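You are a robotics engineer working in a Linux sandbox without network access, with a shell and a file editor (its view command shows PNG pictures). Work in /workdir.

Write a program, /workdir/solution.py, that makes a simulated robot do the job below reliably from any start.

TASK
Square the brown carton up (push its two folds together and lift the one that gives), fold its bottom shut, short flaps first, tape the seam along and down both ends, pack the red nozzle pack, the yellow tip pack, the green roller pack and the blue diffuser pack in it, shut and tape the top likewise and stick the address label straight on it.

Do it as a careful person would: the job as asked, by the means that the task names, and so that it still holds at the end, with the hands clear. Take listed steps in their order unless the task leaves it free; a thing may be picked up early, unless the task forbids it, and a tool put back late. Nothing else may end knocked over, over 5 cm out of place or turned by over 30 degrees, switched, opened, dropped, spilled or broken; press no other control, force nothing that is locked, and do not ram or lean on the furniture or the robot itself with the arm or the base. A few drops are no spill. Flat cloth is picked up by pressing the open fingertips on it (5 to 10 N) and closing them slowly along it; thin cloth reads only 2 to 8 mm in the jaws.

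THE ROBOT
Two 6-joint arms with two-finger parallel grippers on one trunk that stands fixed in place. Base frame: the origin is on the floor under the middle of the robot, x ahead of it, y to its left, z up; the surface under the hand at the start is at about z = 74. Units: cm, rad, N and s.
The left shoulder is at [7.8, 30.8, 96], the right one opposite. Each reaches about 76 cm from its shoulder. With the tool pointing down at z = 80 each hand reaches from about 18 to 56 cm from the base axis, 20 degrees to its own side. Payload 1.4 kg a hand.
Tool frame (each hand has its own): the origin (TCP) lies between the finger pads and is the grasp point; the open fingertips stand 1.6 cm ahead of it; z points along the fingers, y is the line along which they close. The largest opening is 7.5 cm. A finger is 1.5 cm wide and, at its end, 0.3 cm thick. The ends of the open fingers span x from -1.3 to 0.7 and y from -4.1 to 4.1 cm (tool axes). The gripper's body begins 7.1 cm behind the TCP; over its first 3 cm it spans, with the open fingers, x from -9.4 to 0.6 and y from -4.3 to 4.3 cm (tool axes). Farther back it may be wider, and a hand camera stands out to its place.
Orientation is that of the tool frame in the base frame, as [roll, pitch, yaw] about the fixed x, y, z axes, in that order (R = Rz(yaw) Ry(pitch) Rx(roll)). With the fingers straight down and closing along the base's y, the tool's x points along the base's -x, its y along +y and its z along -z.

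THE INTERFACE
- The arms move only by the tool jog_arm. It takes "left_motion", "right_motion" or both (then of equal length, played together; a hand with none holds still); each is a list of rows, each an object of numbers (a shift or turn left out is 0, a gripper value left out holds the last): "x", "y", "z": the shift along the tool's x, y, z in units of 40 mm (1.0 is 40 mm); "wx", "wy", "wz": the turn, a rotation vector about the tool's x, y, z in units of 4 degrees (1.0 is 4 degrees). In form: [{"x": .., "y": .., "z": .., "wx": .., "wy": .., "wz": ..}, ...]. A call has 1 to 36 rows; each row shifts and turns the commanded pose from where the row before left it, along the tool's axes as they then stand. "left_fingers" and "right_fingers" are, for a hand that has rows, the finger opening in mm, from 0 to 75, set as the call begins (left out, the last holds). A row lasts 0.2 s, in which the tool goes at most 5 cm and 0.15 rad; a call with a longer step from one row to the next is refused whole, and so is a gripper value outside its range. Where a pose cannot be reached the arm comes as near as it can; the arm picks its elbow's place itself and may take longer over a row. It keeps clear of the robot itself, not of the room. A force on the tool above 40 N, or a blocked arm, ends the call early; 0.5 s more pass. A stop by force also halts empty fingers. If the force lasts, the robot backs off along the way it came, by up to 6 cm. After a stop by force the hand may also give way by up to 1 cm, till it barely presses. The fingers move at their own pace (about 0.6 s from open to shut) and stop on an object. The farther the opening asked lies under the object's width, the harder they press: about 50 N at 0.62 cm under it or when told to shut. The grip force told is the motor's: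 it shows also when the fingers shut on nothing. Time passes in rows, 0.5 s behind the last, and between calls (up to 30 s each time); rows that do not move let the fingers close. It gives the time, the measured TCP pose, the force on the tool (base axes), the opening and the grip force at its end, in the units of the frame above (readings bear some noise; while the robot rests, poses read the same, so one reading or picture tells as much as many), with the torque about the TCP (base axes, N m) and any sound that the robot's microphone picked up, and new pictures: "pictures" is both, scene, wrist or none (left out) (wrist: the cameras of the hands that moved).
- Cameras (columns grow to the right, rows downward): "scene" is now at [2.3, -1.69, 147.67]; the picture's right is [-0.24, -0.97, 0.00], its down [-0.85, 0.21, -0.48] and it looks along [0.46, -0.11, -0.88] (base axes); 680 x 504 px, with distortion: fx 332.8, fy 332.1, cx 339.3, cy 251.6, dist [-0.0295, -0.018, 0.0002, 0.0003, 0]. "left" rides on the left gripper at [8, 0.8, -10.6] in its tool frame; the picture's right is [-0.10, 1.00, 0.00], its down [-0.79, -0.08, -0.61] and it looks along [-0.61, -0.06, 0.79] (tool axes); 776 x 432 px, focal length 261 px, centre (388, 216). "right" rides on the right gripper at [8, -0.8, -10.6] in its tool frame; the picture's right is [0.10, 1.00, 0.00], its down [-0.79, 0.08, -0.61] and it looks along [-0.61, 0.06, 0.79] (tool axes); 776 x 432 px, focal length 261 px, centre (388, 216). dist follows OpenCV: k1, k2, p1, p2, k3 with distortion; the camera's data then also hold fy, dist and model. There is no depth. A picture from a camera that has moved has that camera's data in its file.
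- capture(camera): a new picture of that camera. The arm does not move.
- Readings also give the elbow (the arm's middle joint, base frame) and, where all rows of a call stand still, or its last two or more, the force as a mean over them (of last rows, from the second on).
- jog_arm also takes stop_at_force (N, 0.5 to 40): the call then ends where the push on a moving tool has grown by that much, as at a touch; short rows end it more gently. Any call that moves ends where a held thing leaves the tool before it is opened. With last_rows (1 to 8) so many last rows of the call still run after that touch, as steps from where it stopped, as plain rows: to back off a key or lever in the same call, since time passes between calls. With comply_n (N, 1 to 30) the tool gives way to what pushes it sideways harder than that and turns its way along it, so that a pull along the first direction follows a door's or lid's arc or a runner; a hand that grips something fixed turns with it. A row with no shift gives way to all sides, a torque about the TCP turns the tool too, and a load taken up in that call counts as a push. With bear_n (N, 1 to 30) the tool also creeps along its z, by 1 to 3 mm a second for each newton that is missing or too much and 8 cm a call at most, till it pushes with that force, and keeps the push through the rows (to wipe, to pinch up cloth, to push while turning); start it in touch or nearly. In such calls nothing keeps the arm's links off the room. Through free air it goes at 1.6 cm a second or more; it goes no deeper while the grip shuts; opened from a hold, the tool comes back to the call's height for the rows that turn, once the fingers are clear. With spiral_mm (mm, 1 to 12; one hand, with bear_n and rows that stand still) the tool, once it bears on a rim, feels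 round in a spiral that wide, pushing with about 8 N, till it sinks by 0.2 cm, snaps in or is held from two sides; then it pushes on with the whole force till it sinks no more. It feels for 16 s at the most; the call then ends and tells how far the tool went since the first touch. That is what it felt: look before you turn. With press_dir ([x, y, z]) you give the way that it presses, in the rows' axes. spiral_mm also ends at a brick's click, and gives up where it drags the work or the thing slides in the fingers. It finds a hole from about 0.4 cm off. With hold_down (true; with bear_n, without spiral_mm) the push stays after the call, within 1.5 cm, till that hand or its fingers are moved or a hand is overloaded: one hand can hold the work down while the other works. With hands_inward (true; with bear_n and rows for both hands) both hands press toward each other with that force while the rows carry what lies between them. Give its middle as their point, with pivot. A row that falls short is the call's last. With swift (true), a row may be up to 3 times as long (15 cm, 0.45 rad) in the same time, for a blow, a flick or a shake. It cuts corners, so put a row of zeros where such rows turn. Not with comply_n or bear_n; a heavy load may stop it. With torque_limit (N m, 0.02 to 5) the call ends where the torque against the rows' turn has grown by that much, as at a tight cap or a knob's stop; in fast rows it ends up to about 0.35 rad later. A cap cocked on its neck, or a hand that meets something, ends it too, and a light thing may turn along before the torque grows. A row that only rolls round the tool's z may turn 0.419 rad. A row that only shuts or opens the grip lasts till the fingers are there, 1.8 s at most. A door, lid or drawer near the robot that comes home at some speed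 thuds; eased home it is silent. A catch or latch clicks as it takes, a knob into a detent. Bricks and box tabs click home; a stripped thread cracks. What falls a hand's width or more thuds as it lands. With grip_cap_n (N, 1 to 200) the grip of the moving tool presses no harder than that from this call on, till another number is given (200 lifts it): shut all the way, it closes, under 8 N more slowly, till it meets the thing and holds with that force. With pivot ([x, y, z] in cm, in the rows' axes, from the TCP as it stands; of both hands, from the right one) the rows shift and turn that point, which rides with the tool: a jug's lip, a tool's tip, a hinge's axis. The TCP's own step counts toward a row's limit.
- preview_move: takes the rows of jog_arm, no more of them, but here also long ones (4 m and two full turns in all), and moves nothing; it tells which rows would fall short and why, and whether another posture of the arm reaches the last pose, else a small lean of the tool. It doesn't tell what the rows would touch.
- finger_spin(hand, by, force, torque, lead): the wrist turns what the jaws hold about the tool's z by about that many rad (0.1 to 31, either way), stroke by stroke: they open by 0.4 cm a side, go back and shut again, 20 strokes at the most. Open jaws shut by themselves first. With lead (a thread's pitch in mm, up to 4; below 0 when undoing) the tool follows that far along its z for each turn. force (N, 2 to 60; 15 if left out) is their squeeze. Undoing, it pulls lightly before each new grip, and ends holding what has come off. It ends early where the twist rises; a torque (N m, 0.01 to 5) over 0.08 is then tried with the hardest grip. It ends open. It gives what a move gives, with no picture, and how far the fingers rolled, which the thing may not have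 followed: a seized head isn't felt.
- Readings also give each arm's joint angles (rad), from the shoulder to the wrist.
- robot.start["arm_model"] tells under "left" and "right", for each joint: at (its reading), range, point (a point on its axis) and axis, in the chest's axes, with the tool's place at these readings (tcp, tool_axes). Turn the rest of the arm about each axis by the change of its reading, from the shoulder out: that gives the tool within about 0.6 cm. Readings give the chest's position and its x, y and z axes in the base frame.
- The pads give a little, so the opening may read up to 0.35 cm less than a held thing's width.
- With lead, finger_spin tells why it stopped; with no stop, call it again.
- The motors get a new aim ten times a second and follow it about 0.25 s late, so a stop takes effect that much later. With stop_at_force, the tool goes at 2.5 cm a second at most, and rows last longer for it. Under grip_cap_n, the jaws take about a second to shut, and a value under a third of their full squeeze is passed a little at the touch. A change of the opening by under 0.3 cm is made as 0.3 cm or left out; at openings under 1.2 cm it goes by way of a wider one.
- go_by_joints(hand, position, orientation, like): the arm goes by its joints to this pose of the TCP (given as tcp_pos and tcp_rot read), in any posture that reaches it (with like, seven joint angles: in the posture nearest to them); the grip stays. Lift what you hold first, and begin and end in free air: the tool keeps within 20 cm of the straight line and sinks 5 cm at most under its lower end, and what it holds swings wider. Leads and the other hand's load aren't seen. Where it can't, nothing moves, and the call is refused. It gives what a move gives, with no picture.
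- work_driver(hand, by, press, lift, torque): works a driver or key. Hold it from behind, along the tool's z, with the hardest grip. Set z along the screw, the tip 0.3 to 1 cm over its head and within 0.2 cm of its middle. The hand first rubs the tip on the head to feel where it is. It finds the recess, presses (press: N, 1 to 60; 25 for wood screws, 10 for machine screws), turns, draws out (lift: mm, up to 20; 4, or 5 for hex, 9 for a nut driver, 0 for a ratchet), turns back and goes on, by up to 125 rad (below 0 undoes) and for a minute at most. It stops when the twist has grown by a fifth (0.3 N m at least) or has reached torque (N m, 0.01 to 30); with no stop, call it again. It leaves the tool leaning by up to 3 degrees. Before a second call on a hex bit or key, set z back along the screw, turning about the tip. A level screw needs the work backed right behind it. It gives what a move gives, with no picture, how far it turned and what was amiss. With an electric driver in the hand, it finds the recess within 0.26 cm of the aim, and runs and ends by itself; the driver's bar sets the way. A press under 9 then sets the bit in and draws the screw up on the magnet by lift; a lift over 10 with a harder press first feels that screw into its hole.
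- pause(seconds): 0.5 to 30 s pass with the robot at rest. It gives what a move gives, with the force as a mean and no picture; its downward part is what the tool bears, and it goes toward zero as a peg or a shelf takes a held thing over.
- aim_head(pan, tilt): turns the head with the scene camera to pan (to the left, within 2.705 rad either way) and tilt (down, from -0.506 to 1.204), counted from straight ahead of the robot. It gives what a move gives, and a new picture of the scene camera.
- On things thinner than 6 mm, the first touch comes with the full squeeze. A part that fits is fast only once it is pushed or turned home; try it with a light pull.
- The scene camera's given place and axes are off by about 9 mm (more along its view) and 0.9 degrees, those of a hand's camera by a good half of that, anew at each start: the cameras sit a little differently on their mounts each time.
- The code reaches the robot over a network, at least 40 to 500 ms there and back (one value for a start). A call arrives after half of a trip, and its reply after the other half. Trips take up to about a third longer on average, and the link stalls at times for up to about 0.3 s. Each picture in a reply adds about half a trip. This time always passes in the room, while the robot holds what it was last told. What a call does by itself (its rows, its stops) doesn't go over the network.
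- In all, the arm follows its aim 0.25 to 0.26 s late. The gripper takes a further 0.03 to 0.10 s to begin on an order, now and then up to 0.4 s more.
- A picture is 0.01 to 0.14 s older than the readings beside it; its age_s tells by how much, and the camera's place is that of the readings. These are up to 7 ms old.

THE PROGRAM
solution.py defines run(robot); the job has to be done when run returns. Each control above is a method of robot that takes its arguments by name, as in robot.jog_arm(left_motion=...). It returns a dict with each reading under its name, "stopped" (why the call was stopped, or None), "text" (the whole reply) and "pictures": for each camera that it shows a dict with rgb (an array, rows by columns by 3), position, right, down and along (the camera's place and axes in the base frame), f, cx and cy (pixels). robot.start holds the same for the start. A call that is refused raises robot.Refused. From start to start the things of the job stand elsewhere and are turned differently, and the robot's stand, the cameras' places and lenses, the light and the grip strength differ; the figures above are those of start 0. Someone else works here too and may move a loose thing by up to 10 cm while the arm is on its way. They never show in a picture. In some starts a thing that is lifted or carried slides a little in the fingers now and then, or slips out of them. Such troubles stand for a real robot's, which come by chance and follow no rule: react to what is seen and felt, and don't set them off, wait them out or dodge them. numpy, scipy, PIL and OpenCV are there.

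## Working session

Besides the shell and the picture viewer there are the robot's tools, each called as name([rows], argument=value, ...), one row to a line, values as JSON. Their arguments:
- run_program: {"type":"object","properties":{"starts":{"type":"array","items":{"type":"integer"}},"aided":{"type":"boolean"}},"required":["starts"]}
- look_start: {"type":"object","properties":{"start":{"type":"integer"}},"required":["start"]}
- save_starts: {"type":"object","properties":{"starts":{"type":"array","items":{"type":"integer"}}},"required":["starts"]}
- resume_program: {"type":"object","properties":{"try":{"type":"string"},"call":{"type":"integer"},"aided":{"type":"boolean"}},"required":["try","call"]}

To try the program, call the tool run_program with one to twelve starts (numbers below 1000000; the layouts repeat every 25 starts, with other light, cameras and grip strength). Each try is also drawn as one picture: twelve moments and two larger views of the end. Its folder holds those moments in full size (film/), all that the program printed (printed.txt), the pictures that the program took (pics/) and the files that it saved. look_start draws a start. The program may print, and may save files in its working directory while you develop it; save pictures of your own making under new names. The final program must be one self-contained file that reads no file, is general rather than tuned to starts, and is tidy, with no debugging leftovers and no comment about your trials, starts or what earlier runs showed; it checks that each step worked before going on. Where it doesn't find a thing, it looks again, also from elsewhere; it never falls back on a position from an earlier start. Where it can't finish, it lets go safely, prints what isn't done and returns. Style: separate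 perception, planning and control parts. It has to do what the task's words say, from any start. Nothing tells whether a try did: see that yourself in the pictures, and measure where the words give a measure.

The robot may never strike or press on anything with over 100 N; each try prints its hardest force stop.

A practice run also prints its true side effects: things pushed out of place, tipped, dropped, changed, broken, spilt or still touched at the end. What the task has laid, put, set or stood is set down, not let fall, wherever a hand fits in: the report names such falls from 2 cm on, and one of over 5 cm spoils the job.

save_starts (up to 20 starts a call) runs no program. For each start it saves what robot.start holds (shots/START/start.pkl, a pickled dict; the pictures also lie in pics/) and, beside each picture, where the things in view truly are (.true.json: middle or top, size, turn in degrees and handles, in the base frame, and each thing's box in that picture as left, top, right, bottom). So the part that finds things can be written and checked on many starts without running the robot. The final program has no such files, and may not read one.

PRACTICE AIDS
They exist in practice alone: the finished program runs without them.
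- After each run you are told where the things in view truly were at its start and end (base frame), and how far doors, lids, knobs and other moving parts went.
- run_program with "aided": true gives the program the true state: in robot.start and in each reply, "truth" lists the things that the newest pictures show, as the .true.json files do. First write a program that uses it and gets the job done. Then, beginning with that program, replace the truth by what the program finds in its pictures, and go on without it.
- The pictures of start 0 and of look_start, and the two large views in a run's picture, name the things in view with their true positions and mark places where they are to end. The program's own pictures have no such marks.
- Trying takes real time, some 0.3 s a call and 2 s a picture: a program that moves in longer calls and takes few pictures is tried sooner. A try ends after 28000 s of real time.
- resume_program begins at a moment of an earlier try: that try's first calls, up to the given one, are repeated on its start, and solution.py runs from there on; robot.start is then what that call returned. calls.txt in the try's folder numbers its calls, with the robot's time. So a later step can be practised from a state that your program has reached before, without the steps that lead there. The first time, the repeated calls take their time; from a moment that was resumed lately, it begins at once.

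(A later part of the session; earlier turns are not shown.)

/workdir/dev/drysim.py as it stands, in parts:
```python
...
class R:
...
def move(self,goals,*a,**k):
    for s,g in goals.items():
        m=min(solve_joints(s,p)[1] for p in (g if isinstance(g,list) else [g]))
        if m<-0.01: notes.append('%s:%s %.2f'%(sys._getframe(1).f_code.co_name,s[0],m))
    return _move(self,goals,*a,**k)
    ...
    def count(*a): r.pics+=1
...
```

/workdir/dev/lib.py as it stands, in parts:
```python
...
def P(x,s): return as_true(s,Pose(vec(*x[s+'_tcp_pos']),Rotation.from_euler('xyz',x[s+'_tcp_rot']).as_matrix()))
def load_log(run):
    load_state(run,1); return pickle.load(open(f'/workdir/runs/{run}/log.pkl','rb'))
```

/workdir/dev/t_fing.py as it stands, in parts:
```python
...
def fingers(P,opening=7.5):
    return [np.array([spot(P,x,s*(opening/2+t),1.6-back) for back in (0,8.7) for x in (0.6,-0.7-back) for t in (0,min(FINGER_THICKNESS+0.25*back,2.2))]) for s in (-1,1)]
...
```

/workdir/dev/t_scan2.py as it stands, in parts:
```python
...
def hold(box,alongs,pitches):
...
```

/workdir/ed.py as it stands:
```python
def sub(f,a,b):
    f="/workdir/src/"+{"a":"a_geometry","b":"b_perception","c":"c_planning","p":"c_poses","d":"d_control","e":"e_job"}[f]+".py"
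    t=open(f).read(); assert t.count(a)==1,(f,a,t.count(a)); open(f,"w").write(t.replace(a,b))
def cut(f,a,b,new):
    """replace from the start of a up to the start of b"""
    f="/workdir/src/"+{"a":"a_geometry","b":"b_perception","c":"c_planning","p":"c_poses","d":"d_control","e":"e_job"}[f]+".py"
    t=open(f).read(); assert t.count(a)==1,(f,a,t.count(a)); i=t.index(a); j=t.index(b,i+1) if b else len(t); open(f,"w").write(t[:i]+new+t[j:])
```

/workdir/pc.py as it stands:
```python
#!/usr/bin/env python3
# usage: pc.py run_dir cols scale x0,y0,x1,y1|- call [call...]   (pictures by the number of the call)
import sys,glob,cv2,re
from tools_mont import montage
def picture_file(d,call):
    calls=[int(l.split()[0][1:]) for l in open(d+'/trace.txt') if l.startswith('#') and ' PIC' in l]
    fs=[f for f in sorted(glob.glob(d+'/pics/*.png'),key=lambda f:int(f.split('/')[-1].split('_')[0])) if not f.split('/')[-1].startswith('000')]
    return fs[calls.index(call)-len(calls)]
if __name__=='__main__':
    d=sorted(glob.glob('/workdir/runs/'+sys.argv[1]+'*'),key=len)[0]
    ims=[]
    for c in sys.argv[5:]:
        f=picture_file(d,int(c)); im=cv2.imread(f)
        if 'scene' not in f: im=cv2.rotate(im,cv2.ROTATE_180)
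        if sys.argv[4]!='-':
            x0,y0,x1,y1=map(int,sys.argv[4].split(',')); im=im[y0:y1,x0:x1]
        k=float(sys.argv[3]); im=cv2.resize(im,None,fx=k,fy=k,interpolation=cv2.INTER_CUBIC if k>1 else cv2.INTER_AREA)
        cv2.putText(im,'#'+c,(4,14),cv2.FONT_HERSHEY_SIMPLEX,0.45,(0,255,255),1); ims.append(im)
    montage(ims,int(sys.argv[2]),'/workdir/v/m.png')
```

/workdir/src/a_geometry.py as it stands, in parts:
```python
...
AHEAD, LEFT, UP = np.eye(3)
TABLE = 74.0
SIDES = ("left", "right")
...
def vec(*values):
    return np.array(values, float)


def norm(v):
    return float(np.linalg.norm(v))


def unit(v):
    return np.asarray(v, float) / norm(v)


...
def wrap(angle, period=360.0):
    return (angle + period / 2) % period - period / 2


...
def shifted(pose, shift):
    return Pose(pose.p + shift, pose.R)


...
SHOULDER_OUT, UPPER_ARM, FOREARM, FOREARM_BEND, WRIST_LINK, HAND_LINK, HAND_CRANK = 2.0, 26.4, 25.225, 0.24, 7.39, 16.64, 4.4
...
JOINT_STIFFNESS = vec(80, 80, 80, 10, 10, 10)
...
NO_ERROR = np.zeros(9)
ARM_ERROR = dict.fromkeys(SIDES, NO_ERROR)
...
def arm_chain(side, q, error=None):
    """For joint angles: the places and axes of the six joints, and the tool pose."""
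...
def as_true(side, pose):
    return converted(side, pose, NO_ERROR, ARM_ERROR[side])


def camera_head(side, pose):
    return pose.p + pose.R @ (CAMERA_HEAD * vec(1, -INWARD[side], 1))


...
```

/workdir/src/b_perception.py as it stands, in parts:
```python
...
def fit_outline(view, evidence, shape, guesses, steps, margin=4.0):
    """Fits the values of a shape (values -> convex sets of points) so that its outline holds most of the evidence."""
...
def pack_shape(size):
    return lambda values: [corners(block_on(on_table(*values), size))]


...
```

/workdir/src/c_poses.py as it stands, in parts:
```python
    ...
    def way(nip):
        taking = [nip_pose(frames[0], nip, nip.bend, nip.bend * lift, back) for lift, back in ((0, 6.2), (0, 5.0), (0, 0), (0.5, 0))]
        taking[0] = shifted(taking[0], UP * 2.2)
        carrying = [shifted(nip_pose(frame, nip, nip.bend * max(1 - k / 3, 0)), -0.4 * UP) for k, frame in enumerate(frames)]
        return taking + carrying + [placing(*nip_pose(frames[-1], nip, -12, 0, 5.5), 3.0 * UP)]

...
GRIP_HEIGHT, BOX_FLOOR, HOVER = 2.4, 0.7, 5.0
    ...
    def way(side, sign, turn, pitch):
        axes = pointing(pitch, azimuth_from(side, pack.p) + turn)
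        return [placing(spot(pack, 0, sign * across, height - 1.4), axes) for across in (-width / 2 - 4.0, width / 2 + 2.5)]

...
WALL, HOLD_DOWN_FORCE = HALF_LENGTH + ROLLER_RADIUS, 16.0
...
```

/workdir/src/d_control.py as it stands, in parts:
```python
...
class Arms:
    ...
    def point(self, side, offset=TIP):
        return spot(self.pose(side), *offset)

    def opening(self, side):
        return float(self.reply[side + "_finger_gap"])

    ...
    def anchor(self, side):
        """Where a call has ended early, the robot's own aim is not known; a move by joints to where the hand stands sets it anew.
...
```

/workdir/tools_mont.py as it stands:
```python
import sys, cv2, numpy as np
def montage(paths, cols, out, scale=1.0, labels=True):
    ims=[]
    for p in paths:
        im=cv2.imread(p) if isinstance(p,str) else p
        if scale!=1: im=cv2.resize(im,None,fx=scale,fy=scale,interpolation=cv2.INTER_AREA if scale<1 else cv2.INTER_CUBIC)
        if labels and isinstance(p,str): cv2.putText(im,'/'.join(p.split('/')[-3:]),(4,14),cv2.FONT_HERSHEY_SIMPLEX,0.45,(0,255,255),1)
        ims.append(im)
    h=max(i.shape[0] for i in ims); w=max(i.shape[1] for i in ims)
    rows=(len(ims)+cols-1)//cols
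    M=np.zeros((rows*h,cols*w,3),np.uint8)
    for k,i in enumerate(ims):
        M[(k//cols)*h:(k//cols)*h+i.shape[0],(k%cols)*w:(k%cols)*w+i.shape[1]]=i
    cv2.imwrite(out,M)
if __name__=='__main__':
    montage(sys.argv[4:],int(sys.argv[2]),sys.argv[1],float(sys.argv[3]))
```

```bash
cd /workdir; sed -n 76,140p runs/115_start17/trace.txt | cut -c1-230; sed -n 446,456p runs/115_start17/trace.txt | cut -c1-230; grep -n "def find_pack_below" -A32 src/b_perception.py; sed -n 328,392p src/c_poses.py
```

```text
#55 128 move<take_pack<clear_away<make_room L[38.9 12.8 80.6] F[2 -2 -4] g4.2 | yellow=[38.8 12.6 79.6],2,t2
#56 134 move<travel<put_pack<clear_away L[50.8 32.6 81. ] F[6 0 -2] g4.2 | yellow=[50.7 32.1 80.1],-90,t1
#57 136 move<put_pack<clear_away<make_room L[51. 32.5 76.2] F[-2 0 0] g4.2 | yellow=[51. 32. 75.5],-90,t1
#58 138 move<grip<let_go<put_pack L[51.1 32.5 76.3] F[0 0 -1] g6.4
#59 139 move<put_pack<clear_away<make_room L[51.1 32.5 81.5] F[0 0 -3] g6.4
#60 147 move<travel<take_pack<clear_away L[20.2 50.1 97.9] F[0 0 0] g0.0 R[68.6 -8.9 81.6] F[6 2 -1] g0.0 | carton leaflet=[94.9 -30. 87.3],-90,t0
#61 148 move<settle<take_pack<clear_away R[68.6 -9. 81.1] F[4 2 0] g7.5
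#62 149 move<settle<take_pack<clear_away R[68.6 -9. 81.4] F[-2 -1 -1] g7.5
#63 149 shot<hand<see_pack_below<take_pack PIC
    find_pack_below blue [ 71.2  -8.9 120.3] misfit 0.06 seen 0.95
TROUBLE the blue pack has moved @ see_pack_below < take_pack
#64 151 move<free_hands L[20.3 50.1 97.9] F[0 0 0] g0.0 R[68.6 -9. 81.4] F[-11 -5 1] g7.5
#65 157 move<travel<park<free_hands L[20.2 50.1 97.8] F[0 1 0] g0.0 R[20. -50. 98.] F[1 -2 1] g0.0
#66 157 picture<scene<find<see_things PIC
    find_gun  [ 53.9 -58.4   9.5] misfit 0.02 seen 0.96
    find_label  [69.1  8.2  0.5] misfit 0.01 seen 0.99
#67 157 picture<scene<find<see_things PIC
    find_pack red (42.7,24.0,118)(8.0, 5.4, 3.0) misfit 0.02 seen 0.91
    find_pack yellow (51.1,32.2,91)(6.2, 4.2, 2.8) misfit 0.02 seen 0.89
    find_pack green (53.9,17.0,50)(4.6, 4.6, 3.2) misfit 0.04 seen 0.86
    find_pack blue (68.6,-9.0,126)(7.2, 3.6, 3.0) misfit 0.06 seen 0.82
#68 157 picture<scene<find<see_carton PIC
    find_carton  [ 51.5 -17.4   0.8] misfit 0.01 seen 0.96
#69 164 move<travel<take_pack<clear_away R[68.7 -8.9 81.4] F[-7 -4 1] g0.0
#70 166 move<settle<take_pack<clear_away R[68.6 -8.9 81. ] F[6 3 0] g7.5
#71 166 move<settle<take_pack<clear_away R[68.6 -9. 81.2] F[2 2 0] g7.5
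#72 166 shot<hand<see_pack_below<take_pack PIC
    find_pack_below blue [ 71.1  -9.1 120. ] misfit 0.06 seen 0.94
#73 169 move<take_pack<clear_away<make_room R[70.9 -9.3 78.9] F[-4 -2 -2] g7.5 STOPPED stopped in row 6 (right hand): the force on the tool passed its limit at 40 N (the readings are from after the stop); the commanded pose is now
#74 170 anchor<move<take_pack<clear_away
TROUBLE a move was stopped: stopped in row 6 (right hand): the force on the tool passed its limit at 40 N (the readings are from after the stop); the commanded pose is now the measured one @ send < <genexpr>
#75 171 move<free_hands L[20.3 50. 97.8] F[0 0 0] g0.0 R[71. -9. 79.2] F[2 1 0] g7.5
#76 177 move<travel<park<free_hands L[20.2 50. 97.9] F[1 0 0] g0.0 R[20. -50.1 98.1] F[3 -3 1] g3.5 | blue=[18.6 -48.4 96.1],124,t39
#77 177 picture<scene<find<see_things PIC
    find_gun  [ 53.9 -58.3   9.8] misfit 0.02 seen 0.96
    find_label  [69.1  8.2 -0.2] misfit 0.01 seen 0.99
#78 177 picture<scene<find<see_things PIC
    find_pack red (42.7,24.0,119)(8.0, 5.4, 3.0) misfit 0.02 seen 0.91
    find_pack yellow (51.1,32.2,92)(6.2, 4.2, 2.8) misfit 0.02 seen 0.88
    find_pack green (53.9,17.0,50)(4.6, 4.6, 3.2) misfit 0.04 seen 0.86
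    find_pack blue None misfit 1.00 seen 0.00
#79 179 picture<scene<find<see_things PIC
    find_pack blue None misfit 1.00 seen 0.00
#80 181 picture<scene<find<see_things PIC
    find_pack blue None misfit 1.00 seen 0.00
#81 183 picture<scene<find<see_carton PIC
    find_carton  [ 51.5 -17.4   0.9] misfit 0.01 seen 0.96
#82 189 move<travel<take_pack<clear_away R[68.7 -8.8 81.6] F[-4 -2 0] g3.5 | blue=[66.1 -9.1 77.2],163,t6
#83 190 move<settle<take_pack<clear_away R[68.4 -9. 80.6] F[4 2 -1] g7.5 | blue=[66.2 -9. 76. ],163,t7
#84 191 move<settle<take_pack<clear_away R[68.7 -9.1 81.8] F[-7 -3 0] g7.5
#85 192 move<settle<take_pack<clear_away R[68.6 -9. 81.1] F[5 2 0] g7.5
#86 192 shot<hand<see_pack_below<take_pack PIC
    find_pack_below blue [ 69.2  -8.9 157.8] misfit 0.14 seen 0.97
TROUBLE the blue pack has moved @ see_pack_below < take_pack
#87 193 move<free_hands L[20.3 50. 97.8] F[0 0 0] g0.0 R[68.7 -8.9 81.4] F[-6 -2 0] g7.5
#88 199 move<travel<park<free_hands L[20.2 50. 97.8] F[0 0 0] g0.0 R[20. -50.2 98. ] F[2 -1 2] g0.0
#89 199 picture<scene<find<see_things PIC
    find_gun  [ 53.9 -58.3   9.8] misfit 0.02 seen 0.96
    find_label  [69.1  8.2  0.1] misfit 0.01 seen 0.99
#90 199 picture<scene<find<see_things PIC
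    find_pack red (42.7,24.0,118)(8.0, 5.4, 3.0) misfit 0.01 seen 0.90
    find_pack yellow (51.1,32.2,90)(6.2, 4.2, 2.8) misfit 0.02 seen 0.90
    find_pack green (53.9,17.0,51)(4.6, 4.6, 3.2) misfit 0.04 seen 0.86
    find_pack blue (66.8,-8.9,163)(7.2, 3.6, 3.0) misfit 0.11 seen 0.78
#91 199 picture<scene<find<see_carton PIC
=== STEP 9 packing the green pack at call 336
--- attempt pack at call 336
#337 826 move<travel<take_pack<pack L[53.5 17.2 81.5] F[-2 1 1] g0.0
#338 827 move<settle<take_pack<pack L[53.5 17.2 81.4] F[4 0 -1] g7.5
#339 827 shot<hand<see_pack_below<take_pack PIC | green=[56.8 10.9 75.6],-125,t0
    find_pack_below green [57.  11.5 49. ] misfit 0.07 seen 0.89
TROUBLE the green pack has moved @ see_pack_below < take_pack
#340 828 move<free_hands L[53.5 17. 81.4] F[0 0 1] g7.5 R[20.1 -49.6 97.9] F[0 -4 1] g0.0
#341 832 move<travel<park<free_hands L[20.2 49.9 97.9] F[1 1 0] g0.0 R[20. -49.7 97.8] F[0 2 0] g0.0
#342 832 picture<scene<find<see_things PIC
    find_gun  [ 51.9 -58.6  21.8] misfit 0.02 seen 0.96
441:def find_pack_below(view, name, near):
442-    """A pack as a hand's camera sees it, between the dark fingers."""
443-    evidence, _ = pack_evidence(view, name)
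444-    evidence = np.where(view.tones[2] < -1.0, np.maximum(evidence, 0), evidence)
445-    guesses = [(near.p[0] + x, near.p[1] + y, yaw_of(near.R)) for x in (-1.5, 0, 1.5) for y in (-1.5, 0, 1.5)]
446-    return fit_outline(view, evidence, pack_shape(near.size), guesses, (0.7, 0.7, 5.0), 2.0)
447-
448-
449-def find_roller(view, gun):
450-    """The gun in the hand, near a pose; the first two values tell how far its roller is off along x and y."""
451-    strip = np.vstack([cylinder(GUN_ROLLER, ROLLER_RADIUS, TAPE_WIDTH / 2), [(7.5, -2.2, z) for z in (-2.4, 2.4)]])
452-    parts = strip, cylinder(GUN_ROLL, ROLL_RADIUS, TAPE_WIDTH / 2), corners(GUN_HANDLE)
453-
454-    def shape(values):
455-        turned = rot_x(values[2]) @ rot_y(values[3]) @ gun.R
456-        return [spot(gun, *GUN_ROLLER) + vec(*values[:2], 0) + (part - GUN_ROLLER) @ turned.T for part in parts]
457-
458-    guesses = [(x, y, 0, 0) for x in (-2, 0, 2) for y in (-2, 0, 2)]
459-    return fit_outline(view, view.evidence("gun"), shape, guesses, (0.8, 0.8, 3.0, 3.0), 1.5)
460-
461-
462-def find_roller_end(view, box, place):
463-    """The roller on the box's top, near a place in the box's frame, by its black end; the values tell how far it is off."""
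464-    disc = cylinder(np.zeros(3), 0.7, 0.0)[:18:2] @ rot_y(90).T
465-    offsets = np.array([(x, y, 0.0) for x in np.arange(-2.5, 2.55, 0.1) for y in np.arange(-1.6, 1.7, 0.2)])
466-    on, *beyond = (view.sample(view.tones[2], box.p + (place + offsets[:, None] + disc - AHEAD * out) @ box.R.T).mean(axis=1)
467-                   for out in (2.7, 3.8, 4.4, 5.0))
468-    contrast = np.min(beyond, axis=0) - on - 0.05 * np.linalg.norm(offsets, axis=1)
469-    return Fit(offsets[contrast.argmax()], 0.0, contrast.max())
470-
471-
472-def flap_lightness(view, box, top, flap):
473-    """How light it is where a folded short flap should lie; where that stands up, the box's dim inside shows instead."""
# --- The packs ---

# Where a pack goes in the box: the hand's place across and along, its lean and pitch, and how far off its middle the pack is held.
Slot = namedtuple("Slot", "across along lean pitch overhang")
SLOTS = {"red": Slot(-2.7, -1.8, -7, 12, 2.4), "yellow": Slot(3.6, -6.0, 12, 34, -1.2),
         "green": Slot(-2.9, -6.2, -7, 34, -0.6), "blue": Slot(4.0, -1.8, 12, 12, 2.0)}
GRIP_HEIGHT, BOX_FLOOR, HOVER = 2.4, 0.7, 5.0

# How a pack is taken: the hand's azimuth as seen from the pack, its pitch, how far off its middle the pack is held, and
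# by how much the jaws turn the pack as they shut.
Pick = namedtuple("Pick", "azimuth pitch overhang skew", defaults=[0])


def pick_pose(pack, pick, height=0.0):
    way = pack.R @ rot_z(pick.azimuth + pick.skew)
    return Pose(pack.p + way @ vec(pick.overhang, 0, GRIP_HEIGHT + height), way @ pointing(pick.pitch))


def picks_of(pack, overhang, skews=(0,)):
    length, width, _ = pack.size
    overhang = float(np.clip(overhang, 1.5 - length / 2, length / 2 - 1.5))
    return [Pick(azimuth, pitch, overhang, skew) for azimuth in range(0, 360, 90 if length < 5.5 else 180)
            for pitch in (6, 12, 20, 27, 34, 40, 45) for skew in skews if (width + 2 * sin(abs(skew))) / cos(skew) < 6.5]


def pick_fitness(side, pack, pick, blocks):
    return fitness(side, [pick_pose(pack, pick), pick_pose(pack, pick, HOVER)], hand_balls(side, FULL_OPENING), blocks)


def plan_pick(name, pack, blocks, least=0.0):
    """How the left hand takes a pack so that it will lie level in its slot, or None."""
    slot = SLOTS[name]
    picks = [pick for pick in picks_of(pack, slot.overhang) if abs(pick.pitch - slot.pitch) <= 22]
    return best_of(picks, lambda pick: pick_fitness("left", pack, pick, blocks) - least, lambda pick: 0.006 * abs(pick.pitch - slot.pitch))


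def plan_set_aside(side, name, pack, blocks, needed, table, standing, margin):
    """A pick and a free place for a pack, outside the needed room, from which the left hand can pack it later; or None."""
    def rate(option):
        pick, place = option
        solid, straight = pack_block(place), pick._replace(skew=0)
        if not within(table, corners(solid), margin) or reach_margin(side, pick_pose(place, straight)) < 0.02:
            return -1.0
        room = min(gap_between(solid, needed) + 2.8 - margin, gap_between(solid, blocks) - margin)
        if room < 0 or not plan_pick(name, place, [*blocks, *standing], 0.04):
            return -1.0
        return min(0.08 + room / 25, usable[pick], pick_fitness(side, place, straight, blocks))

    usable = {pick: pick_fitness(side, pack, pick, blocks) - 0.02 for pick in picks_of(pack, 0.0, (0, 14, -14, 27, -27, 38, -38))}
    picks = sorted((pick for pick in usable if usable[pick] > 0), key=lambda pick: 0.002 * abs(pick.pitch - 25) + 0.005 * abs(pick.skew) - usable[pick])
    options = [(pick, Pack(*on_table(x, y, azimuth - pick.azimuth), pack.size)) for pick in picks[:3] for azimuth in (-90, -45, 0, 45)
               for x in np.arange(26.0, 66.0, 2.5) for y in np.arange(-10.0, 45.0, 2.5)]
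    return best_of(options, rate, lambda option: 0.0012 * norm(option[1].p - vec(42, 38, TABLE)) + 0.003 * abs(option[0].skew))


def plan_tipping(pack, blocks, table):
    """A hand, and its poses before and after it pushes the top of a standing pack over; or None."""
    length, width, height = pack.size

    def way(side, sign, turn, pitch):
        axes = pointing(pitch, azimuth_from(side, pack.p) + turn)
        return [placing(spot(pack, 0, sign * across, height - 1.4), axes) for across in (-width / 2 - 4.0, width / 2 + 2.5)]

    def rate(choice):
        side, (start, end) = choice[0], way(*choice)
```

```bash
cd /workdir; grep -n "blue" runs/115_start17/trace.txt | head -8 | cut -c1-400; sed -n 140,175p runs/115_start17/trace.txt | cut -c1-200; ./pc.py 115_start17 2 1 - 63 67 72; grep -n "def fitness" -A12 src/c_planning.py
```

```text
2:#1 4 move<travel<park<look_round L[20. 50. 98.2] F[0 0 0] g0.0 R[20. -50.3 98. ] F[-1 2 -2] g0.0 | C=[51.5 -17.5 74.2],-90,t0 | red=[42.6 23.9 75.5],118,t0 | yellow=[62. 0.1 75.4],83,t0 | green=[53.8 16.9 75.6],-129,t0 | blue=[68.7 -9.2 75.5],124,t0 | label=[69. 8. 81.5],-90,t0 | bB=0 | gun=[53.9 -58.6 76.9],10,t0 | fB=0
16:    find_pack blue (68.6,-9.0,126)(7.2, 3.6, 3.0) misfit 0.06 seen 0.82
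85:    find_pack_below blue [ 71.2  -8.9 120.3] misfit 0.06 seen 0.95
86:TROUBLE the blue pack has moved @ see_pack_below < take_pack
96:    find_pack blue (68.6,-9.0,126)(7.2, 3.6, 3.0) misfit 0.06 seen 0.82
103:    find_pack_below blue [ 71.1  -9.1 120. ] misfit 0.06 seen 0.94
104:#73 169 move<take_pack<clear_away<make_room R[70.9 -9.3 78.9] F[-4 -2 -2] g7.5 STOPPED stopped in row 6 (right hand): the force on the tool passed its limit at 40 N (the readings are from after the stop); the commanded pose is now the measured one | blue=[68.1 -11. 75.5],144,t0
108:#76 177 move<travel<park<free_hands L[20.2 50. 97.9] F[1 0 0] g0.0 R[20. -50.1 98.1] F[3 -3 1] g3.5 | blue=[18.6 -48.4 96.1],124,t39
#91 199 picture<scene<find<see_carton PIC
    find_carton  [ 51.5 -17.4   1.1] misfit 0.02 seen 0.96
#92 208 move<travel<take_pack<clear_away R[66.7 -8.9 81.4] F[-9 -4 0] g0.0
#93 209 move<settle<take_pack<clear_away R[67. -8.9 81.3] F[-3 -1 0] g7.5
#94 209 shot<hand<see_pack_below<take_pack PIC
    find_pack_below blue [ 68.6  -8.7 158.5] misfit 0.11 seen 0.94
#95 211 move<take_pack<clear_away<make_room R[68.3 -8.6 76.6] F[-9 -4 1] g7.5
#96 215 move<grip<take_pack<clear_away R[68.5 -8.5 76.7] F[7 3 0] g3.6 | blue=[66. -9. 76.],170,t8
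#97 217 move<take_pack<clear_away<make_room R[67.9 -8.9 80.8] F[-11 -5 -2] g3.6 | blue=[64.7 -9.5 79.5],170,t10
#98 221 move<travel<put_pack<clear_away R[41. 12.7 81.7] F[4 7 -1] g3.6 | blue=[41.9 16. 85.4],179,t6
#99 223 move<put_pack<clear_away<make_room R[41.4 12.9 76.7] F[0 1 3] g3.6 | blue=[40.1 12.6 75.7],179,t3
#100 225 move<grip<let_go<put_pack R[41.3 12.7 76.4] F[-1 0 3] g5.8 | blue=[40.1 12.5 75.5],179,t0
#101 226 move<put_pack<clear_away<make_room R[41. 12.1 80.8] F[0 0 -2] g5.8
#102 233 move<travel<take_pack<clear_away L[41. 12.4 81.6] F[0 0 0] g0.0 R[20.1 -50.1 98. ] F[0 -2 1] g0.0
#103 234 move<settle<take_pack<clear_away L[41. 12.6 81.3] F[-3 2 1] g7.5
#104 234 shot<hand<see_pack_below<take_pack PIC
    find_pack_below blue [  40.3   13.  -181.2] misfit 0.06 seen 0.92
#105 236 move<take_pack<clear_away<make_room L[40.4 12.9 76.4] F[-1 0 2] g7.5
#106 240 move<grip<take_pack<clear_away L[40.3 12.9 76.3] F[0 0 0] g3.5
#107 242 move<take_pack<clear_away<make_room L[40. 13.1 80.9] F[1 0 -2] g3.5 | blue=[39.8 12.9 80.1],179,t1
#108 244 move<travel<put_pack<clear_away L[40.9 35. 80.9] F[1 0 -2] g3.5 | blue=[40.7 34.5 80.2],-180,t1
#109 246 move<put_pack<clear_away<make_room L[41.1 35. 76.3] F[-1 0 0] g3.5 | blue=[41. 34.6 75.7],-179,t0
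#110 248 move<grip<let_go<put_pack L[41.2 35. 76.3] F[0 0 0] g5.8
#111 249 move<put_pack<clear_away<make_room L[41. 34.9 81.5] F[-2 1 -2] g5.8
#112 253 move<travel<approach<make_room L[50.8 -11.9 80.6] F[-6 5 1] g0.0 R[51.5 -36.3 80.8] F[2 -1 0] g0.0
#113 254 move<settle<approach<make_room R[51.1 -36.2 80.6] F[1 -1 0] g0.0
#114 255 move<settle<approach<make_room L[50.9 -11.9 80.3] F[-2 1 1] g0.0
#115 255 picture<scene<find<see_carton PIC
    find_carton  [ 51.6 -17.3   0.5] misfit 0.01 seen 0.86
#116 258 move<drag<make_room<square_up L[49.9 -10.9 76. ] F[-3 3 10] g0.0 R[50.1 -36.2 76.3] F[-5 0 9] g0.0 | C=[51.9 -17.7 74.2],-88,t0
#117 261 move<drag<make_room<square_up L[41.7 -3.9 75.8] F[2 -2 6] g0.0 R[40.8 -29.6 76.3] F[3 -2 4] g0.0 | C=[44.1 -11.3 74.2],-90,t0
#118 263 move<drag<make_room<square_up L[41.6 -3.9 79.4] F[2 -3 -3] g0.0 R[40.6 -29.6 80. ] F[2 0 1] g0.0
#119 263 picture<scene<find<see_carton PIC
    find_carton  [ 44.  -11.1   0.3] misfit 0.01 seen 0.89
#120 269 move<travel<approach<open_out L[43.2 2.6 78.1] F[-5 1 1] g0.0 R[43.4 -40.8 78.2] F[-3 3 2] g0.0
#121 270 move<settle<approach<open_out R[43.5 -40.7 78.1] F[0 1 0] g0.6
51:def fitness(side, poses, hand, blocks, touched=()):
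52-    """Above zero where an arm reaches the poses and keeps clear of the blocks; only the fingers may meet what is touched."""
53-    margin = min(reach_margin(side, *poses), 0.15)
54-    for pose in poses:
55-        if margin > 0:
56-            balls = arm_balls(side, pose, hand)
57-            margin = min(margin, (clearance(balls, blocks) - 0.6) / 10, clearance(balls[balls[:, 3] > 0], [TABLE_BLOCK, *touched]) / 10)
58-    return margin
59-
60-
61-def best_of(options, rate, cost=lambda option: 0.0):
62-    """Of the options that rate above zero, the best once its cost is taken off; None if there is none."""
63-    best, highest = None, -np.inf
```

View /workdir/v/m.png

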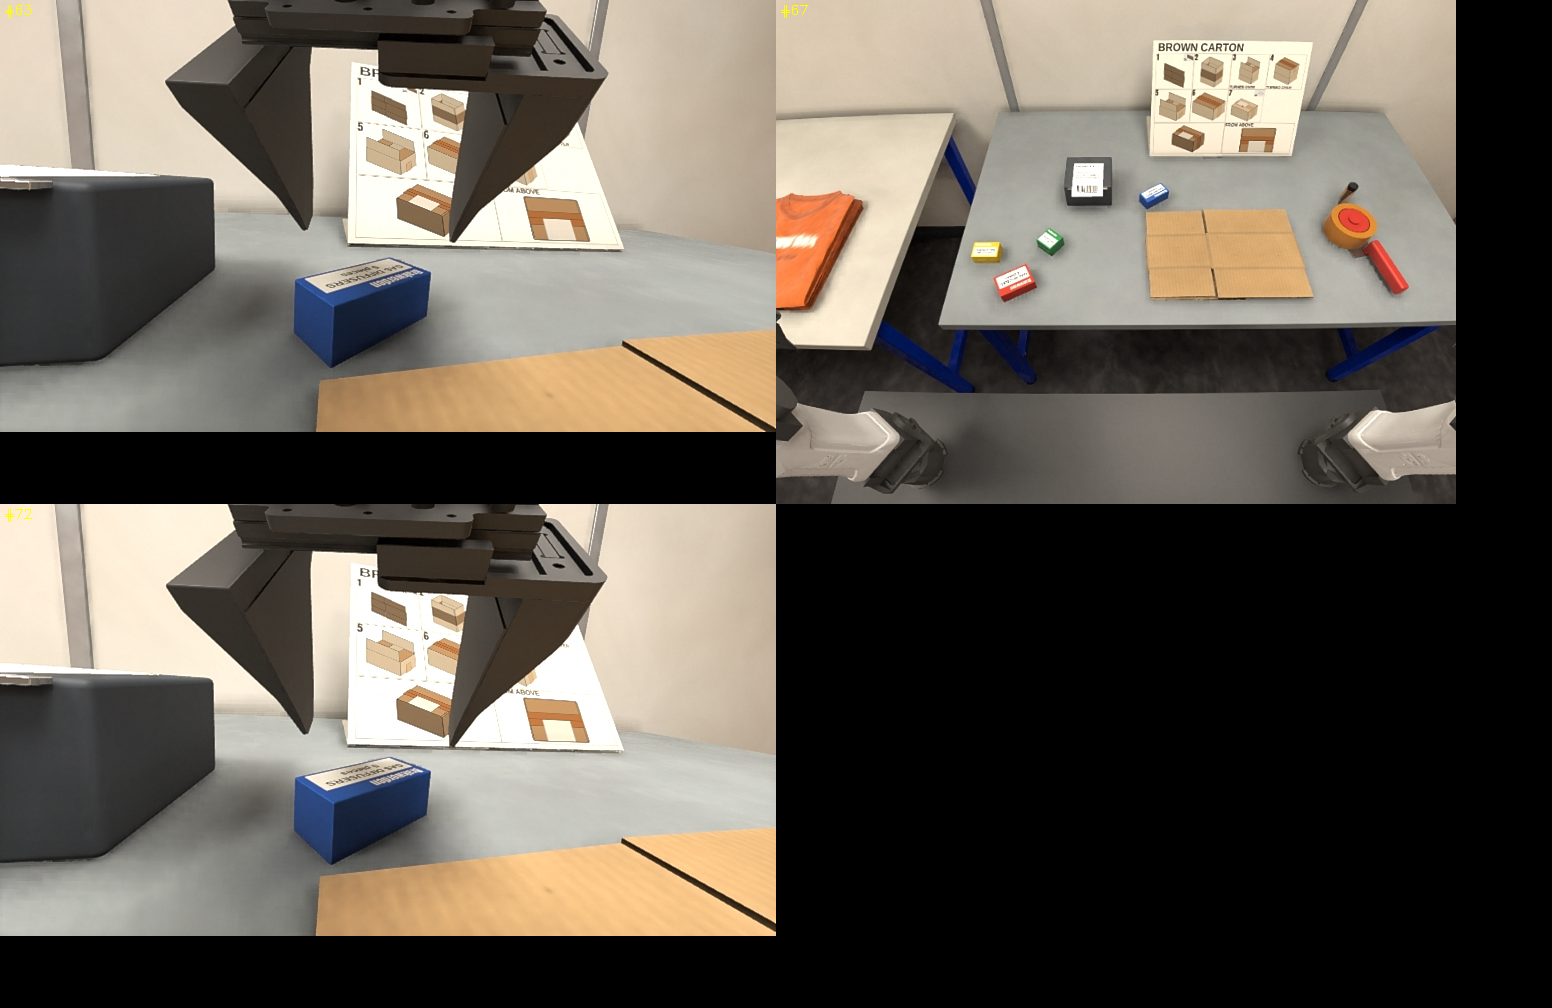

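```bash
cd /workdir/dev; cat > t_below.py <<'E'
from lib import *
import re
for run in ['115_start%d'%s for s in (2,13,14,17,19,9,20)]:
    L={x[0]:x for x in load_log(run)}
    tr={}; sc={}; n=0
    for line in open(f'../runs/{run}/trace.txt'):
        m=re.match(r'#(\d+) ',line)
        if m: n=int(m.group(1))
        for k,x,y,z,a in re.findall(r'(red|yellow|green|blue)=\[ *(\S+) +(\S+) +(\S+?) *\],(-?\d+)',line): tr[k]=vec(float(x),float(y),float(a))
        m=re.match(r' +find_pack (\w+) \((\S+),(\S+),(\S+?)\)',line)
        if m: sc[m.group(1)]=vec(*map(float,m.groups()[1:]))
        m=re.match(r' +find_pack_below (\w+) \[(.*)\] misfit (\S+)',line)
        if m:
            k=m.group(1); v=vec(*map(float,m.group(2).split()))
            r=L[n-1][3]; side=min(SIDES,key=lambda s:norm(P(r,s).p[:2]-v[:2])); p=P(r,side)
            cam=camera_head(side,p); d=unit(tr[k][:2]-cam[:2]); c=vec(-d[1],d[0]); e=v[:2]-tr[k][:2]
            dep=np.degrees(np.arctan2(cam[2]-75.5,norm(tr[k][:2]-cam[:2])))
            print(run[4:],n,side,k,'dep %.0f along %.1f across %.1f yaw %.0f'%(dep,e@d,e@c,wrap(v[2]-tr[k][2],90)),' scene',sc[k][:2]-tr[k][:2])
E
python3 t_below.py
```

```text
start2 43 left red dep 44 along -0.0 across 0.1 yaw 0  scene [0.2 0. ]
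start2 53 left green dep 44 along 0.0 across 0.2 yaw 0  scene [ 0.2 -0.1]
start2 63 left yellow dep 44 along 0.1 across 0.1 yaw 0  scene [ 0.3 -0.1]
start2 73 left blue dep 35 along 0.1 across 0.2 yaw 0  scene [ 0.2 -0.1]
start2 292 left red dep 61 along -0.0 across 0.3 yaw 1  scene [ -3.6 -29.9]
start2 305 left yellow dep 37 along 0.1 across 0.1 yaw -1  scene [ -6.7 -33.9]
start2 318 left green dep 37 along -0.2 across -0.1 yaw 2  scene [  4.6 -11.4]
start2 330 left blue dep 59 along 0.2 across 0.2 yaw -0  scene [  5.7 -15. ]
start13 42 left red dep 44 along 0.3 across -0.0 yaw 1  scene [-0.1 -0.1]
start13 250 left red dep 62 along -0.0 across 0.2 yaw 1  scene [  9.2 -30.5]
start13 262 left yellow dep 36 along 0.3 across -0.1 yaw 1  scene [-0.1 -0.2]
start13 274 left green dep 38 along 0.1 across -0.2 yaw 1  scene [-0.1 -0.2]
start13 287 left blue dep 53 along 0.2 across 0.1 yaw 1  scene [-0.1 -0.2]
start14 42 left red dep 44 along 0.2 across 0.4 yaw 0  scene [0.2 0.2]
start14 52 left blue dep 44 along 0.2 across 0.1 yaw 0  scene [0.2 0.2]
start14 62 left yellow dep 44 along -0.0 across 0.4 yaw 0  scene [0.2 0.2]
start14 72 right green dep 30 along 1.5 across -0.1 yaw 1  scene [0.1 0.2]
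start14 289 left red dep 62 along -0.4 across -0.0 yaw -0  scene [ -3.6 -11.8]
start14 301 left yellow dep 36 along -0.4 across 0.3 yaw 1  scene [-12.9 -14.9]
start14 313 left green dep 37 along 0.0 across 0.0 yaw 1  scene [ 34.  -31.8]
start14 326 left blue dep 61 along 0.2 across 0.4 yaw -0  scene [-15.6 -28.6]
start17 42 right yellow dep 35 along 1.7 across -0.6 yaw 0  scene [0.1 0.2]
start17 52 left yellow dep 48 along 0.1 across 0.5 yaw 1  scene [ 22.8 -11.8]
start17 63 right blue dep 30 along 2.4 across 0.9 yaw -4  scene [-0.1  0.2]
start17 72 right blue dep 29 along 2.3 across 0.6 yaw -4  scene [-0.1  0.2]
start17 86 right blue dep 34 along 2.9 across 0.9 yaw -5  scene [2.4 0. ]
start17 94 right blue dep 35 along 2.4 across 0.3 yaw -4  scene [0.6 0.1]
start17 104 left blue dep 41 along 0.2 across 0.5 yaw -0  scene [ 26.7 -21.4]
start17 312 left red dep 61 along -0.2 across 0.2 yaw 0  scene [0.1 0.1]
start17 325 left yellow dep 36 along 0.7 across 0.3 yaw -1  scene [0.1 0.2]
start17 339 left green dep 28 along -0.3 across 0.5 yaw -6  scene [-2.9  6.1]
start17 347 left green dep 43 along -0.1 across 0.6 yaw 0  scene [0.2 0.1]
start17 361 left blue dep 60 along -0.0 across 0.7 yaw -0  scene [0.1 0. ]
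start19 42 left green dep 44 along -0.1 across 0.2 yaw 1  scene [-0.1  0.1]
start19 52 left red dep 45 along 0.2 across -0.2 yaw 1  scene [-0.1 -0.1]
start19 61 right blue dep 47 along -0.4 across 0.2 yaw 2  scene [-0.1  0.1]
start19 71 right blue dep 29 along -0.2 across 0.4 yaw 1  scene [-0.3  0.1]
start19 81 left blue dep 42 along -0.2 across -0.1 yaw 0  scene [ 21.9 -22.6]
start19 294 left red dep 61 along -0.3 across -0.2 yaw -0  scene [-0.1  0. ]
start19 307 left yellow dep 37 along -0.2 across 0.1 yaw -0  scene [-0.1  0. ]
start19 322 left green dep 37 along -0.2 across 0.2 yaw -0  scene [-0.2 -0.1]
start19 337 left blue dep 61 along -0.1 across 0.2 yaw 1  scene [ 24.8 -32.3]
start9 42 left red dep 44 along 0.4 across 0.2 yaw -0  scene [0.1 0.2]
start9 53 left yellow dep 30 along 0.7 across 0.3 yaw 0  scene [0.2 0.2]
start9 65 right green dep 37 along 0.5 across 0.1 yaw 1  scene [0.  0.1]
start9 75 right green dep 30 along 1.4 across 0.3 yaw -1  scene [-0.1  0.1]
start9 86 left green dep 43 along -0.1 across -0.2 yaw 2  scene [ 25.7 -16.3]
start9 94 left green dep 43 along 0.0 across -0.2 yaw 1  scene [0.2 0.2]
start9 324 left red dep 45 along 0.8 across 0.3 yaw 1  scene [0.1 0.1]
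start9 339 left yellow dep 36 along 0.0 across 0.0 yaw 0  scene [0.2 0.2]
start9 352 left green dep 37 along -0.1 across -0.1 yaw 1  scene [0.1 0.1]
start9 367 left blue dep 61 along 0.3 across 0.2 yaw -0  scene [0.  0.1]
start20 42 left red dep 44 along -0.0 across 0.1 yaw 0  scene [0.2 0.1]
start20 52 left green dep 44 along 0.5 across 0.3 yaw 1  scene [0.1 0.1]
start20 62 left blue dep 44 along 0.1 across 0.4 yaw 1  scene [0.1 0. ]
start20 73 left yellow dep 39 along 0.0 across 0.7 yaw 3  scene [0.1 0.1]
start20 283 left red dep 62 along 0.6 across 0.2 yaw 0  scene [ -0.8 -18.8]
start20 296 left yellow dep 37 along 0.6 across 0.2 yaw -0  scene [ 2.1 -3.1]
start20 309 left green dep 37 along -0.1 across 0.3 yaw 1  scene [ -3.8 -28.4]
start20 321 left blue dep 45 along 0.5 across 0.6 yaw 1  scene [-10.6 -11.7]
```

```bash
cd /workdir; grep -n "MOST_LAG" src/*.py dev/*.py mkdev.py | cut -c1-160; grep -n "class View" -A30 src/b_perception.py | head -60; cat > /tmp/e1.py <<'E'
from ed import sub
sub('a','''STRAIGHTEST, MOST_LAG = FOREARM_BEND + 0.22, 10.0
''','''STRAIGHTEST = FOREARM_BEND + 0.22
''')
sub('a','''ARM_ERROR = dict.fromkeys(SIDES, NO_ERROR)
''','''ARM_ERROR = dict.fromkeys(SIDES, NO_ERROR)

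# How far a pressing hand may lag behind its command; it is lessened for an arm that has counted as blocked.
FULL_LAG = 9.7
MOST_LAG = dict.fromkeys(SIDES, FULL_LAG)
''')
sub('a','''    torques = sum(np.einsum("ij,ij->i", np.cross((point - places) / 100.0, force), axes) for point, force in loads)
    lag = norm(arm_chain(side, q + torques / JOINT_STIFFNESS)[2].p - tool.p)
    moved = arm_chain(side, q + torques / JOINT_STIFFNESS * MOST_LAG / max(lag, MOST_LAG))[2]
''','''    give = sum(np.einsum("ij,ij->i", np.cross((point - places) / 100.0, force), axes) for point, force in loads) / JOINT_STIFFNESS
    moved = arm_chain(side, q + give)[2]
    lag = norm(moved.p - tool.p)
    if lag > MOST_LAG[side] - 2.0:
        allowed = MOST_LAG[side] - np.clip(norm(arm_chain(side, q + give, NO_ERROR)[2].p - tool.p) - lag, 0.0, 2.0)
        moved = arm_chain(side, q + give * min(allowed / lag, 1.0))[2]
''')
sub('d','''        ARM_ERROR.update(dict.fromkeys(SIDES, NO_ERROR))
''','''        ARM_ERROR.update(dict.fromkeys(SIDES, NO_ERROR))
        MOST_LAG.update(dict.fromkeys(SIDES, FULL_LAG))
''')
sub('d','''            self.aim[side] = self.anchor(side) if stopped or short else as_true(side, way[-1])
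''','''            self.aim[side] = self.anchor(side) if stopped or short else as_true(side, way[-1])
            if stopped and "blocked" in stopped and side in stopped:
                MOST_LAG[side] = max(MOST_LAG[side] - 1.0, FULL_LAG - 2.0)
''')
sub('e','''        for share in (0.4, 0.7, 1.0):
            arms.move({"left": hold(share * HOLD_DOWN_FORCE)})
''','''        for _ in range(3):
            with contextlib.suppress(Trouble):
                for share in (0.4, 0.7, 1.0):
                    arms.move({"left": hold(share * HOLD_DOWN_FORCE)})
                break
''')
sub('e','''                    arms.move({side: shifted(arms.aim[side], 1.5 * UP - 7.0 * arms.aim[side].R[:, 2])}, step=1.5)
''','''                    arms.move({side: shifted(arms.aim[side], 1.5 * UP - 7.0 * arms.aim[side].R[:, 2])}, step=1.5)
                elif arms.opening(side) > 6.5 and arms.point(side)[2] < TABLE + 5.0:
                    arms.move({side: shifted(arms.aim[side], UP * HOVER)}, step=1.5)
''')
E
PYTHONPATH=/workdir python3 /tmp/e1.py
```

```text
src/a_geometry.py:123:STRAIGHTEST, MOST_LAG = FOREARM_BEND + 0.22, 10.0
src/a_geometry.py:220:    moved = arm_chain(side, q + torques / JOINT_STIFFNESS * MOST_LAG / max(lag, MOST_LAG))[2]
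15:class View:
16-    """A picture with the camera that took it. Balls that cover the robot mark where things may be hidden."""
17-
18-    def __init__(self, picture, mount=np.zeros(6), hiding=()):
19-        axes = Rotation.from_matrix(np.column_stack([picture["right"], picture["down"], picture["along"]])).as_matrix()
20-        self.rgb = np.asarray(picture["rgb"])
21-        self.position = np.array(picture["position"], float) + axes @ mount[:3]
22-        self.R = axes @ turned_by(mount[3:])
23-        self.K = np.array([[picture["f"], 0, picture["cx"]], [0, picture.get("fy", picture["f"]), picture["cy"]], [0, 0, 1.0]])
24-        self.distortion = np.array(picture.get("dist", np.zeros(5)), float)
25-        self.hidden = np.zeros(self.rgb.shape[:2], np.uint8)
26-        for ball in hiding:
27-            depth = (ball[:3] - self.position) @ self.R[:, 2]
28-            if depth > 3.0:
29-                radius = self.K[0, 0] * (ball[3] + 1.5) * norm(ball[:3] - self.position) / depth ** 2
30-                cv2.circle(self.hidden, tuple(np.clip(self.project(ball[:3]), -9999, 9999).astype(int).tolist()), int(radius), 1, -1)
31-
32-    def project(self, points):
33-        local = (np.asarray(points, float) - self.position) @ self.R
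34-        x, y = (local[..., k] / np.maximum(local[..., 2], 0.1) for k in (0, 1))
35-        k1, k2, p1, p2, k3 = self.distortion
36-        r2 = np.minimum(x * x + y * y, 2.5)
37-        gain = 1 + r2 * (k1 + r2 * (k2 + r2 * k3))
38-        bent = np.stack([x * gain + 2 * p1 * x * y + p2 * (r2 + 2 * x * x), y * gain + 2 * p2 * x * y + p1 * (r2 + 2 * y * y)], -1)
39-        return bent * np.diag(self.K)[:2] + self.K[:2, 2]
40-
41-    def rays(self, pixels):
42-        pixels = np.asarray(pixels, float)
43-        flat = cv2.undistortPoints(pixels.reshape(-1, 1, 2), self.K, self.distortion).reshape(-1, 2)
44-        return (np.column_stack([flat, np.ones(len(flat))]) @ self.R.T).reshape(pixels.shape[:-1] + (3,))
45-
```

```bash
cd /workdir; cat > /tmp/e2.py <<'E'
from ed import sub
sub('b','''    """A pack as a hand's camera sees it, between the dark fingers."""
''','''    """A pack as a hand's camera sees it, between the dark fingers. A flat view tells distances poorly, so in one a small
    shift along the line of sight does not count."""
''')
sub('b','''    return fit_outline(view, evidence, pack_shape(near.size), guesses, (0.7, 0.7, 5.0), 2.0)
''','''    fit = fit_outline(view, evidence, pack_shape(near.size), guesses, (0.7, 0.7, 5.0), 2.0)
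    sight = near.p + UP * near.size[2] / 2 - view.position
    away, doubt = unit(sight[:2]), np.interp(-sight[2] / norm(sight[:2]), (0.6, 1.0), (2.5, 0.0))
    return fit._replace(values=fit.values - np.r_[away * np.clip((fit.values[:2] - near.p[:2]) @ away, -doubt, doubt), 0.0])
''')
E
PYTHONPATH=/workdir python3 /tmp/e2.py; grep -n "^Fit" src/b_perception.py; sed -n 1,60p dev/drysim.py | cut -c1-200; cat dev/dry.sh
```

```text
7:Fit = namedtuple("Fit", "values misfit seen")
# kinematic stand-in: follows the rows, things are where the job expects them
from layouts import *
for f in ('d_control','e_job'): exec(open(f'/workdir/src/{f}.py').read(),globals())
import lib
for k,v in list(globals().items()): setattr(lib,k,v)
class R:
    class Refused(Exception): pass
    def __init__(s,n): s.start=pickle.load(open(f'/workdir/shots/{n}/start.pkl','rb')); s.x=dict(s.start); s.t=0; s.calls=0; s.pics=0
    def jog_arm(s,**k):
        s.x=dict(s.x,stopped=None,text='',heard='rip'); s.calls+=1; s.t+=0.75+0.2*max(len(k.get(h+'_motion',[])) for h in SIDES)
        for h in SIDES:
            p=np.array(s.x[h+'_tcp_pos'],float); Q=Rotation.from_euler('xyz',s.x[h+'_tcp_rot'])
            for r in k.get(h+'_motion',[]):
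                assert 4*norm([r[a] for a in 'xyz'])<=5 and np.radians(4*norm([r['w'+a] for a in 'xyz']))<=0.15
                p=p+Q.apply([4*r[a] for a in 'xyz']); Q=Q*Rotation.from_rotvec(np.radians([4*r['w'+a] for a in 'xyz']))
            s.x[h+'_tcp_pos']=p.tolist(); s.x[h+'_tcp_rot']=Q.as_euler('xyz').tolist()
            if h+'_fingers' in k:
                g=k[h+'_fingers']/10
                if g==0 and 'grip_cap_n' in k:
                    f=sys._getframe()
                    while f and f.f_code.co_name not in('take_pack','take_gun','tow_gun','carry_tube'): f=f.f_back
                    if f: g={'take_pack':lambda:PACKS[f.f_locals['name']][1],'carry_tube':lambda:0.27}.get(f.f_code.co_name,lambda:2.6)()
                s.x[h+'_finger_gap']=g
        return s.x
    def pause(s,seconds): s.t+=seconds; return s.x
notes=[]
_move=Arms.move
def move(self,goals,*a,**k):
    for s,g in goals.items():
        m=min(solve_joints(s,p)[1] for p in (g if isinstance(g,list) else [g]))
        if m<-0.01: notes.append('%s:%s %.2f'%(sys._getframe(1).f_code.co_name,s[0],m))
    return _move(self,goals,*a,**k)
Arms.move=move
_expect=expect
def expect(c,t):
    if t in('the fold does not give','the box has not rolled') or 'gun has moved' in t or 'not held down' in t: return True
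    if not c: notes.append('!'+t+'@'+sys._getframe(2).f_code.co_name+'/'+sys._getframe(3).f_code.co_name)
    return _expect(c,t)
Roller.correct=lambda s,o:None
_go=Roller.go
def go(s,a,h,l,f=(0,0),learn=None):
    _go(s,a,h,l,f,(0,0,0)); s.at=vec(0,a,h)
Roller.at=vec(0,0,0); Roller.go=go; Roller.place=lambda s:s.at
_ff=Job.fold_flap
Job.fold_flap=lambda s,*a:(_ff(s,*a),True)[1]
_tape=Job.tape
def tape(s,top): Roller.top=top; return _tape(s,top)
Job.tape=tape
def sim(n):
    L=layout(n); r=R(n); job=Job(r); b=job.bench; notes.clear(); g=globals()
    def look():
        job.park(); b.table=L['table']; b.leaflet=[L['leaflet']]; b.label=L['label']; job.gun_home=b.gun=L['gun']; b.carton=L['carton']; b.packs={k:Pack(*v,PACKS[k]) for k,v in L['packs'].items()}
        rnd=np.random.default_rng(n+int(os.environ.get('SEED',0))*100)
        for h in SIDES:
            V=plan_views(h,b.carton,b.blocks()); notes.append('v%d'%len(V)) if len(V)<6 else 0
            for p in V: job.arms.travel({h:p},b.blocks(),keep=5.0)
            job.park()
            e=np.r_[rnd.normal(0,.008,3),np.clip(rnd.normal(0,.055,3),-.11,.11),0,0,0]; H=Pose(SHOULDER[h]+vec(29,0,-4),pointing(0)); e[6:]=H.p-converted(h,H,NO_ERROR,e).p
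            job.arms.allow_for(h,e)
    def see_carton(form=None,near=None):
cd /workdir/dev
(python3 drysim.py 0 1 2 3 4 5 6 7 8 9 10 11 12 > /tmp/d1.txt 2>&1 & python3 drysim.py 13 14 15 16 17 18 19 20 21 22 23 24 > /tmp/d2.txt 2>&1; wait)
cat /tmp/d1.txt /tmp/d2.txt | sed -E 's/ ((L|R)[rygb])\([^)]*\)/ \1/g; s/tow\([^)]*\)\([^)]*\)\([^)]*\)/tow/g; s/shift\([^)]*\)/S/g; s/ [0-9]+ calls [0-9]+ pics cpu [0-9]+//; s/(pull-.)[a-z]* drag\([^)]*\)/\1/g' | cut -c1-${1:-200}
```

```bash
cd /workdir/dev; timeout 300 python3 drysim.py 9 | cut -c1-300; cd ..; ./mkdev.py - - && python3 -c "import ast;ast.parse(open('solution.py').read())"; wc -l solution.py
```

```text
9 OK 1140s 397 calls 83 pics cpu 44 Lr(64,28,0) Ly(54,28,-90) pull-green drag(67,-4,174) pull-green drag(64,-6,174) Lg(48,15,-180) drag(44,-19,-3) carry[ 29. -14.  90.][ 0.6  -0.74 -0.31] shift(43,-9,65) shift(43,-9,-29) tow(60,-62,30)(54,-56,30)(40,-12,0) travel:l -0.02 shift(43,-6,-4) roll roll sh
2848 solution.py
```

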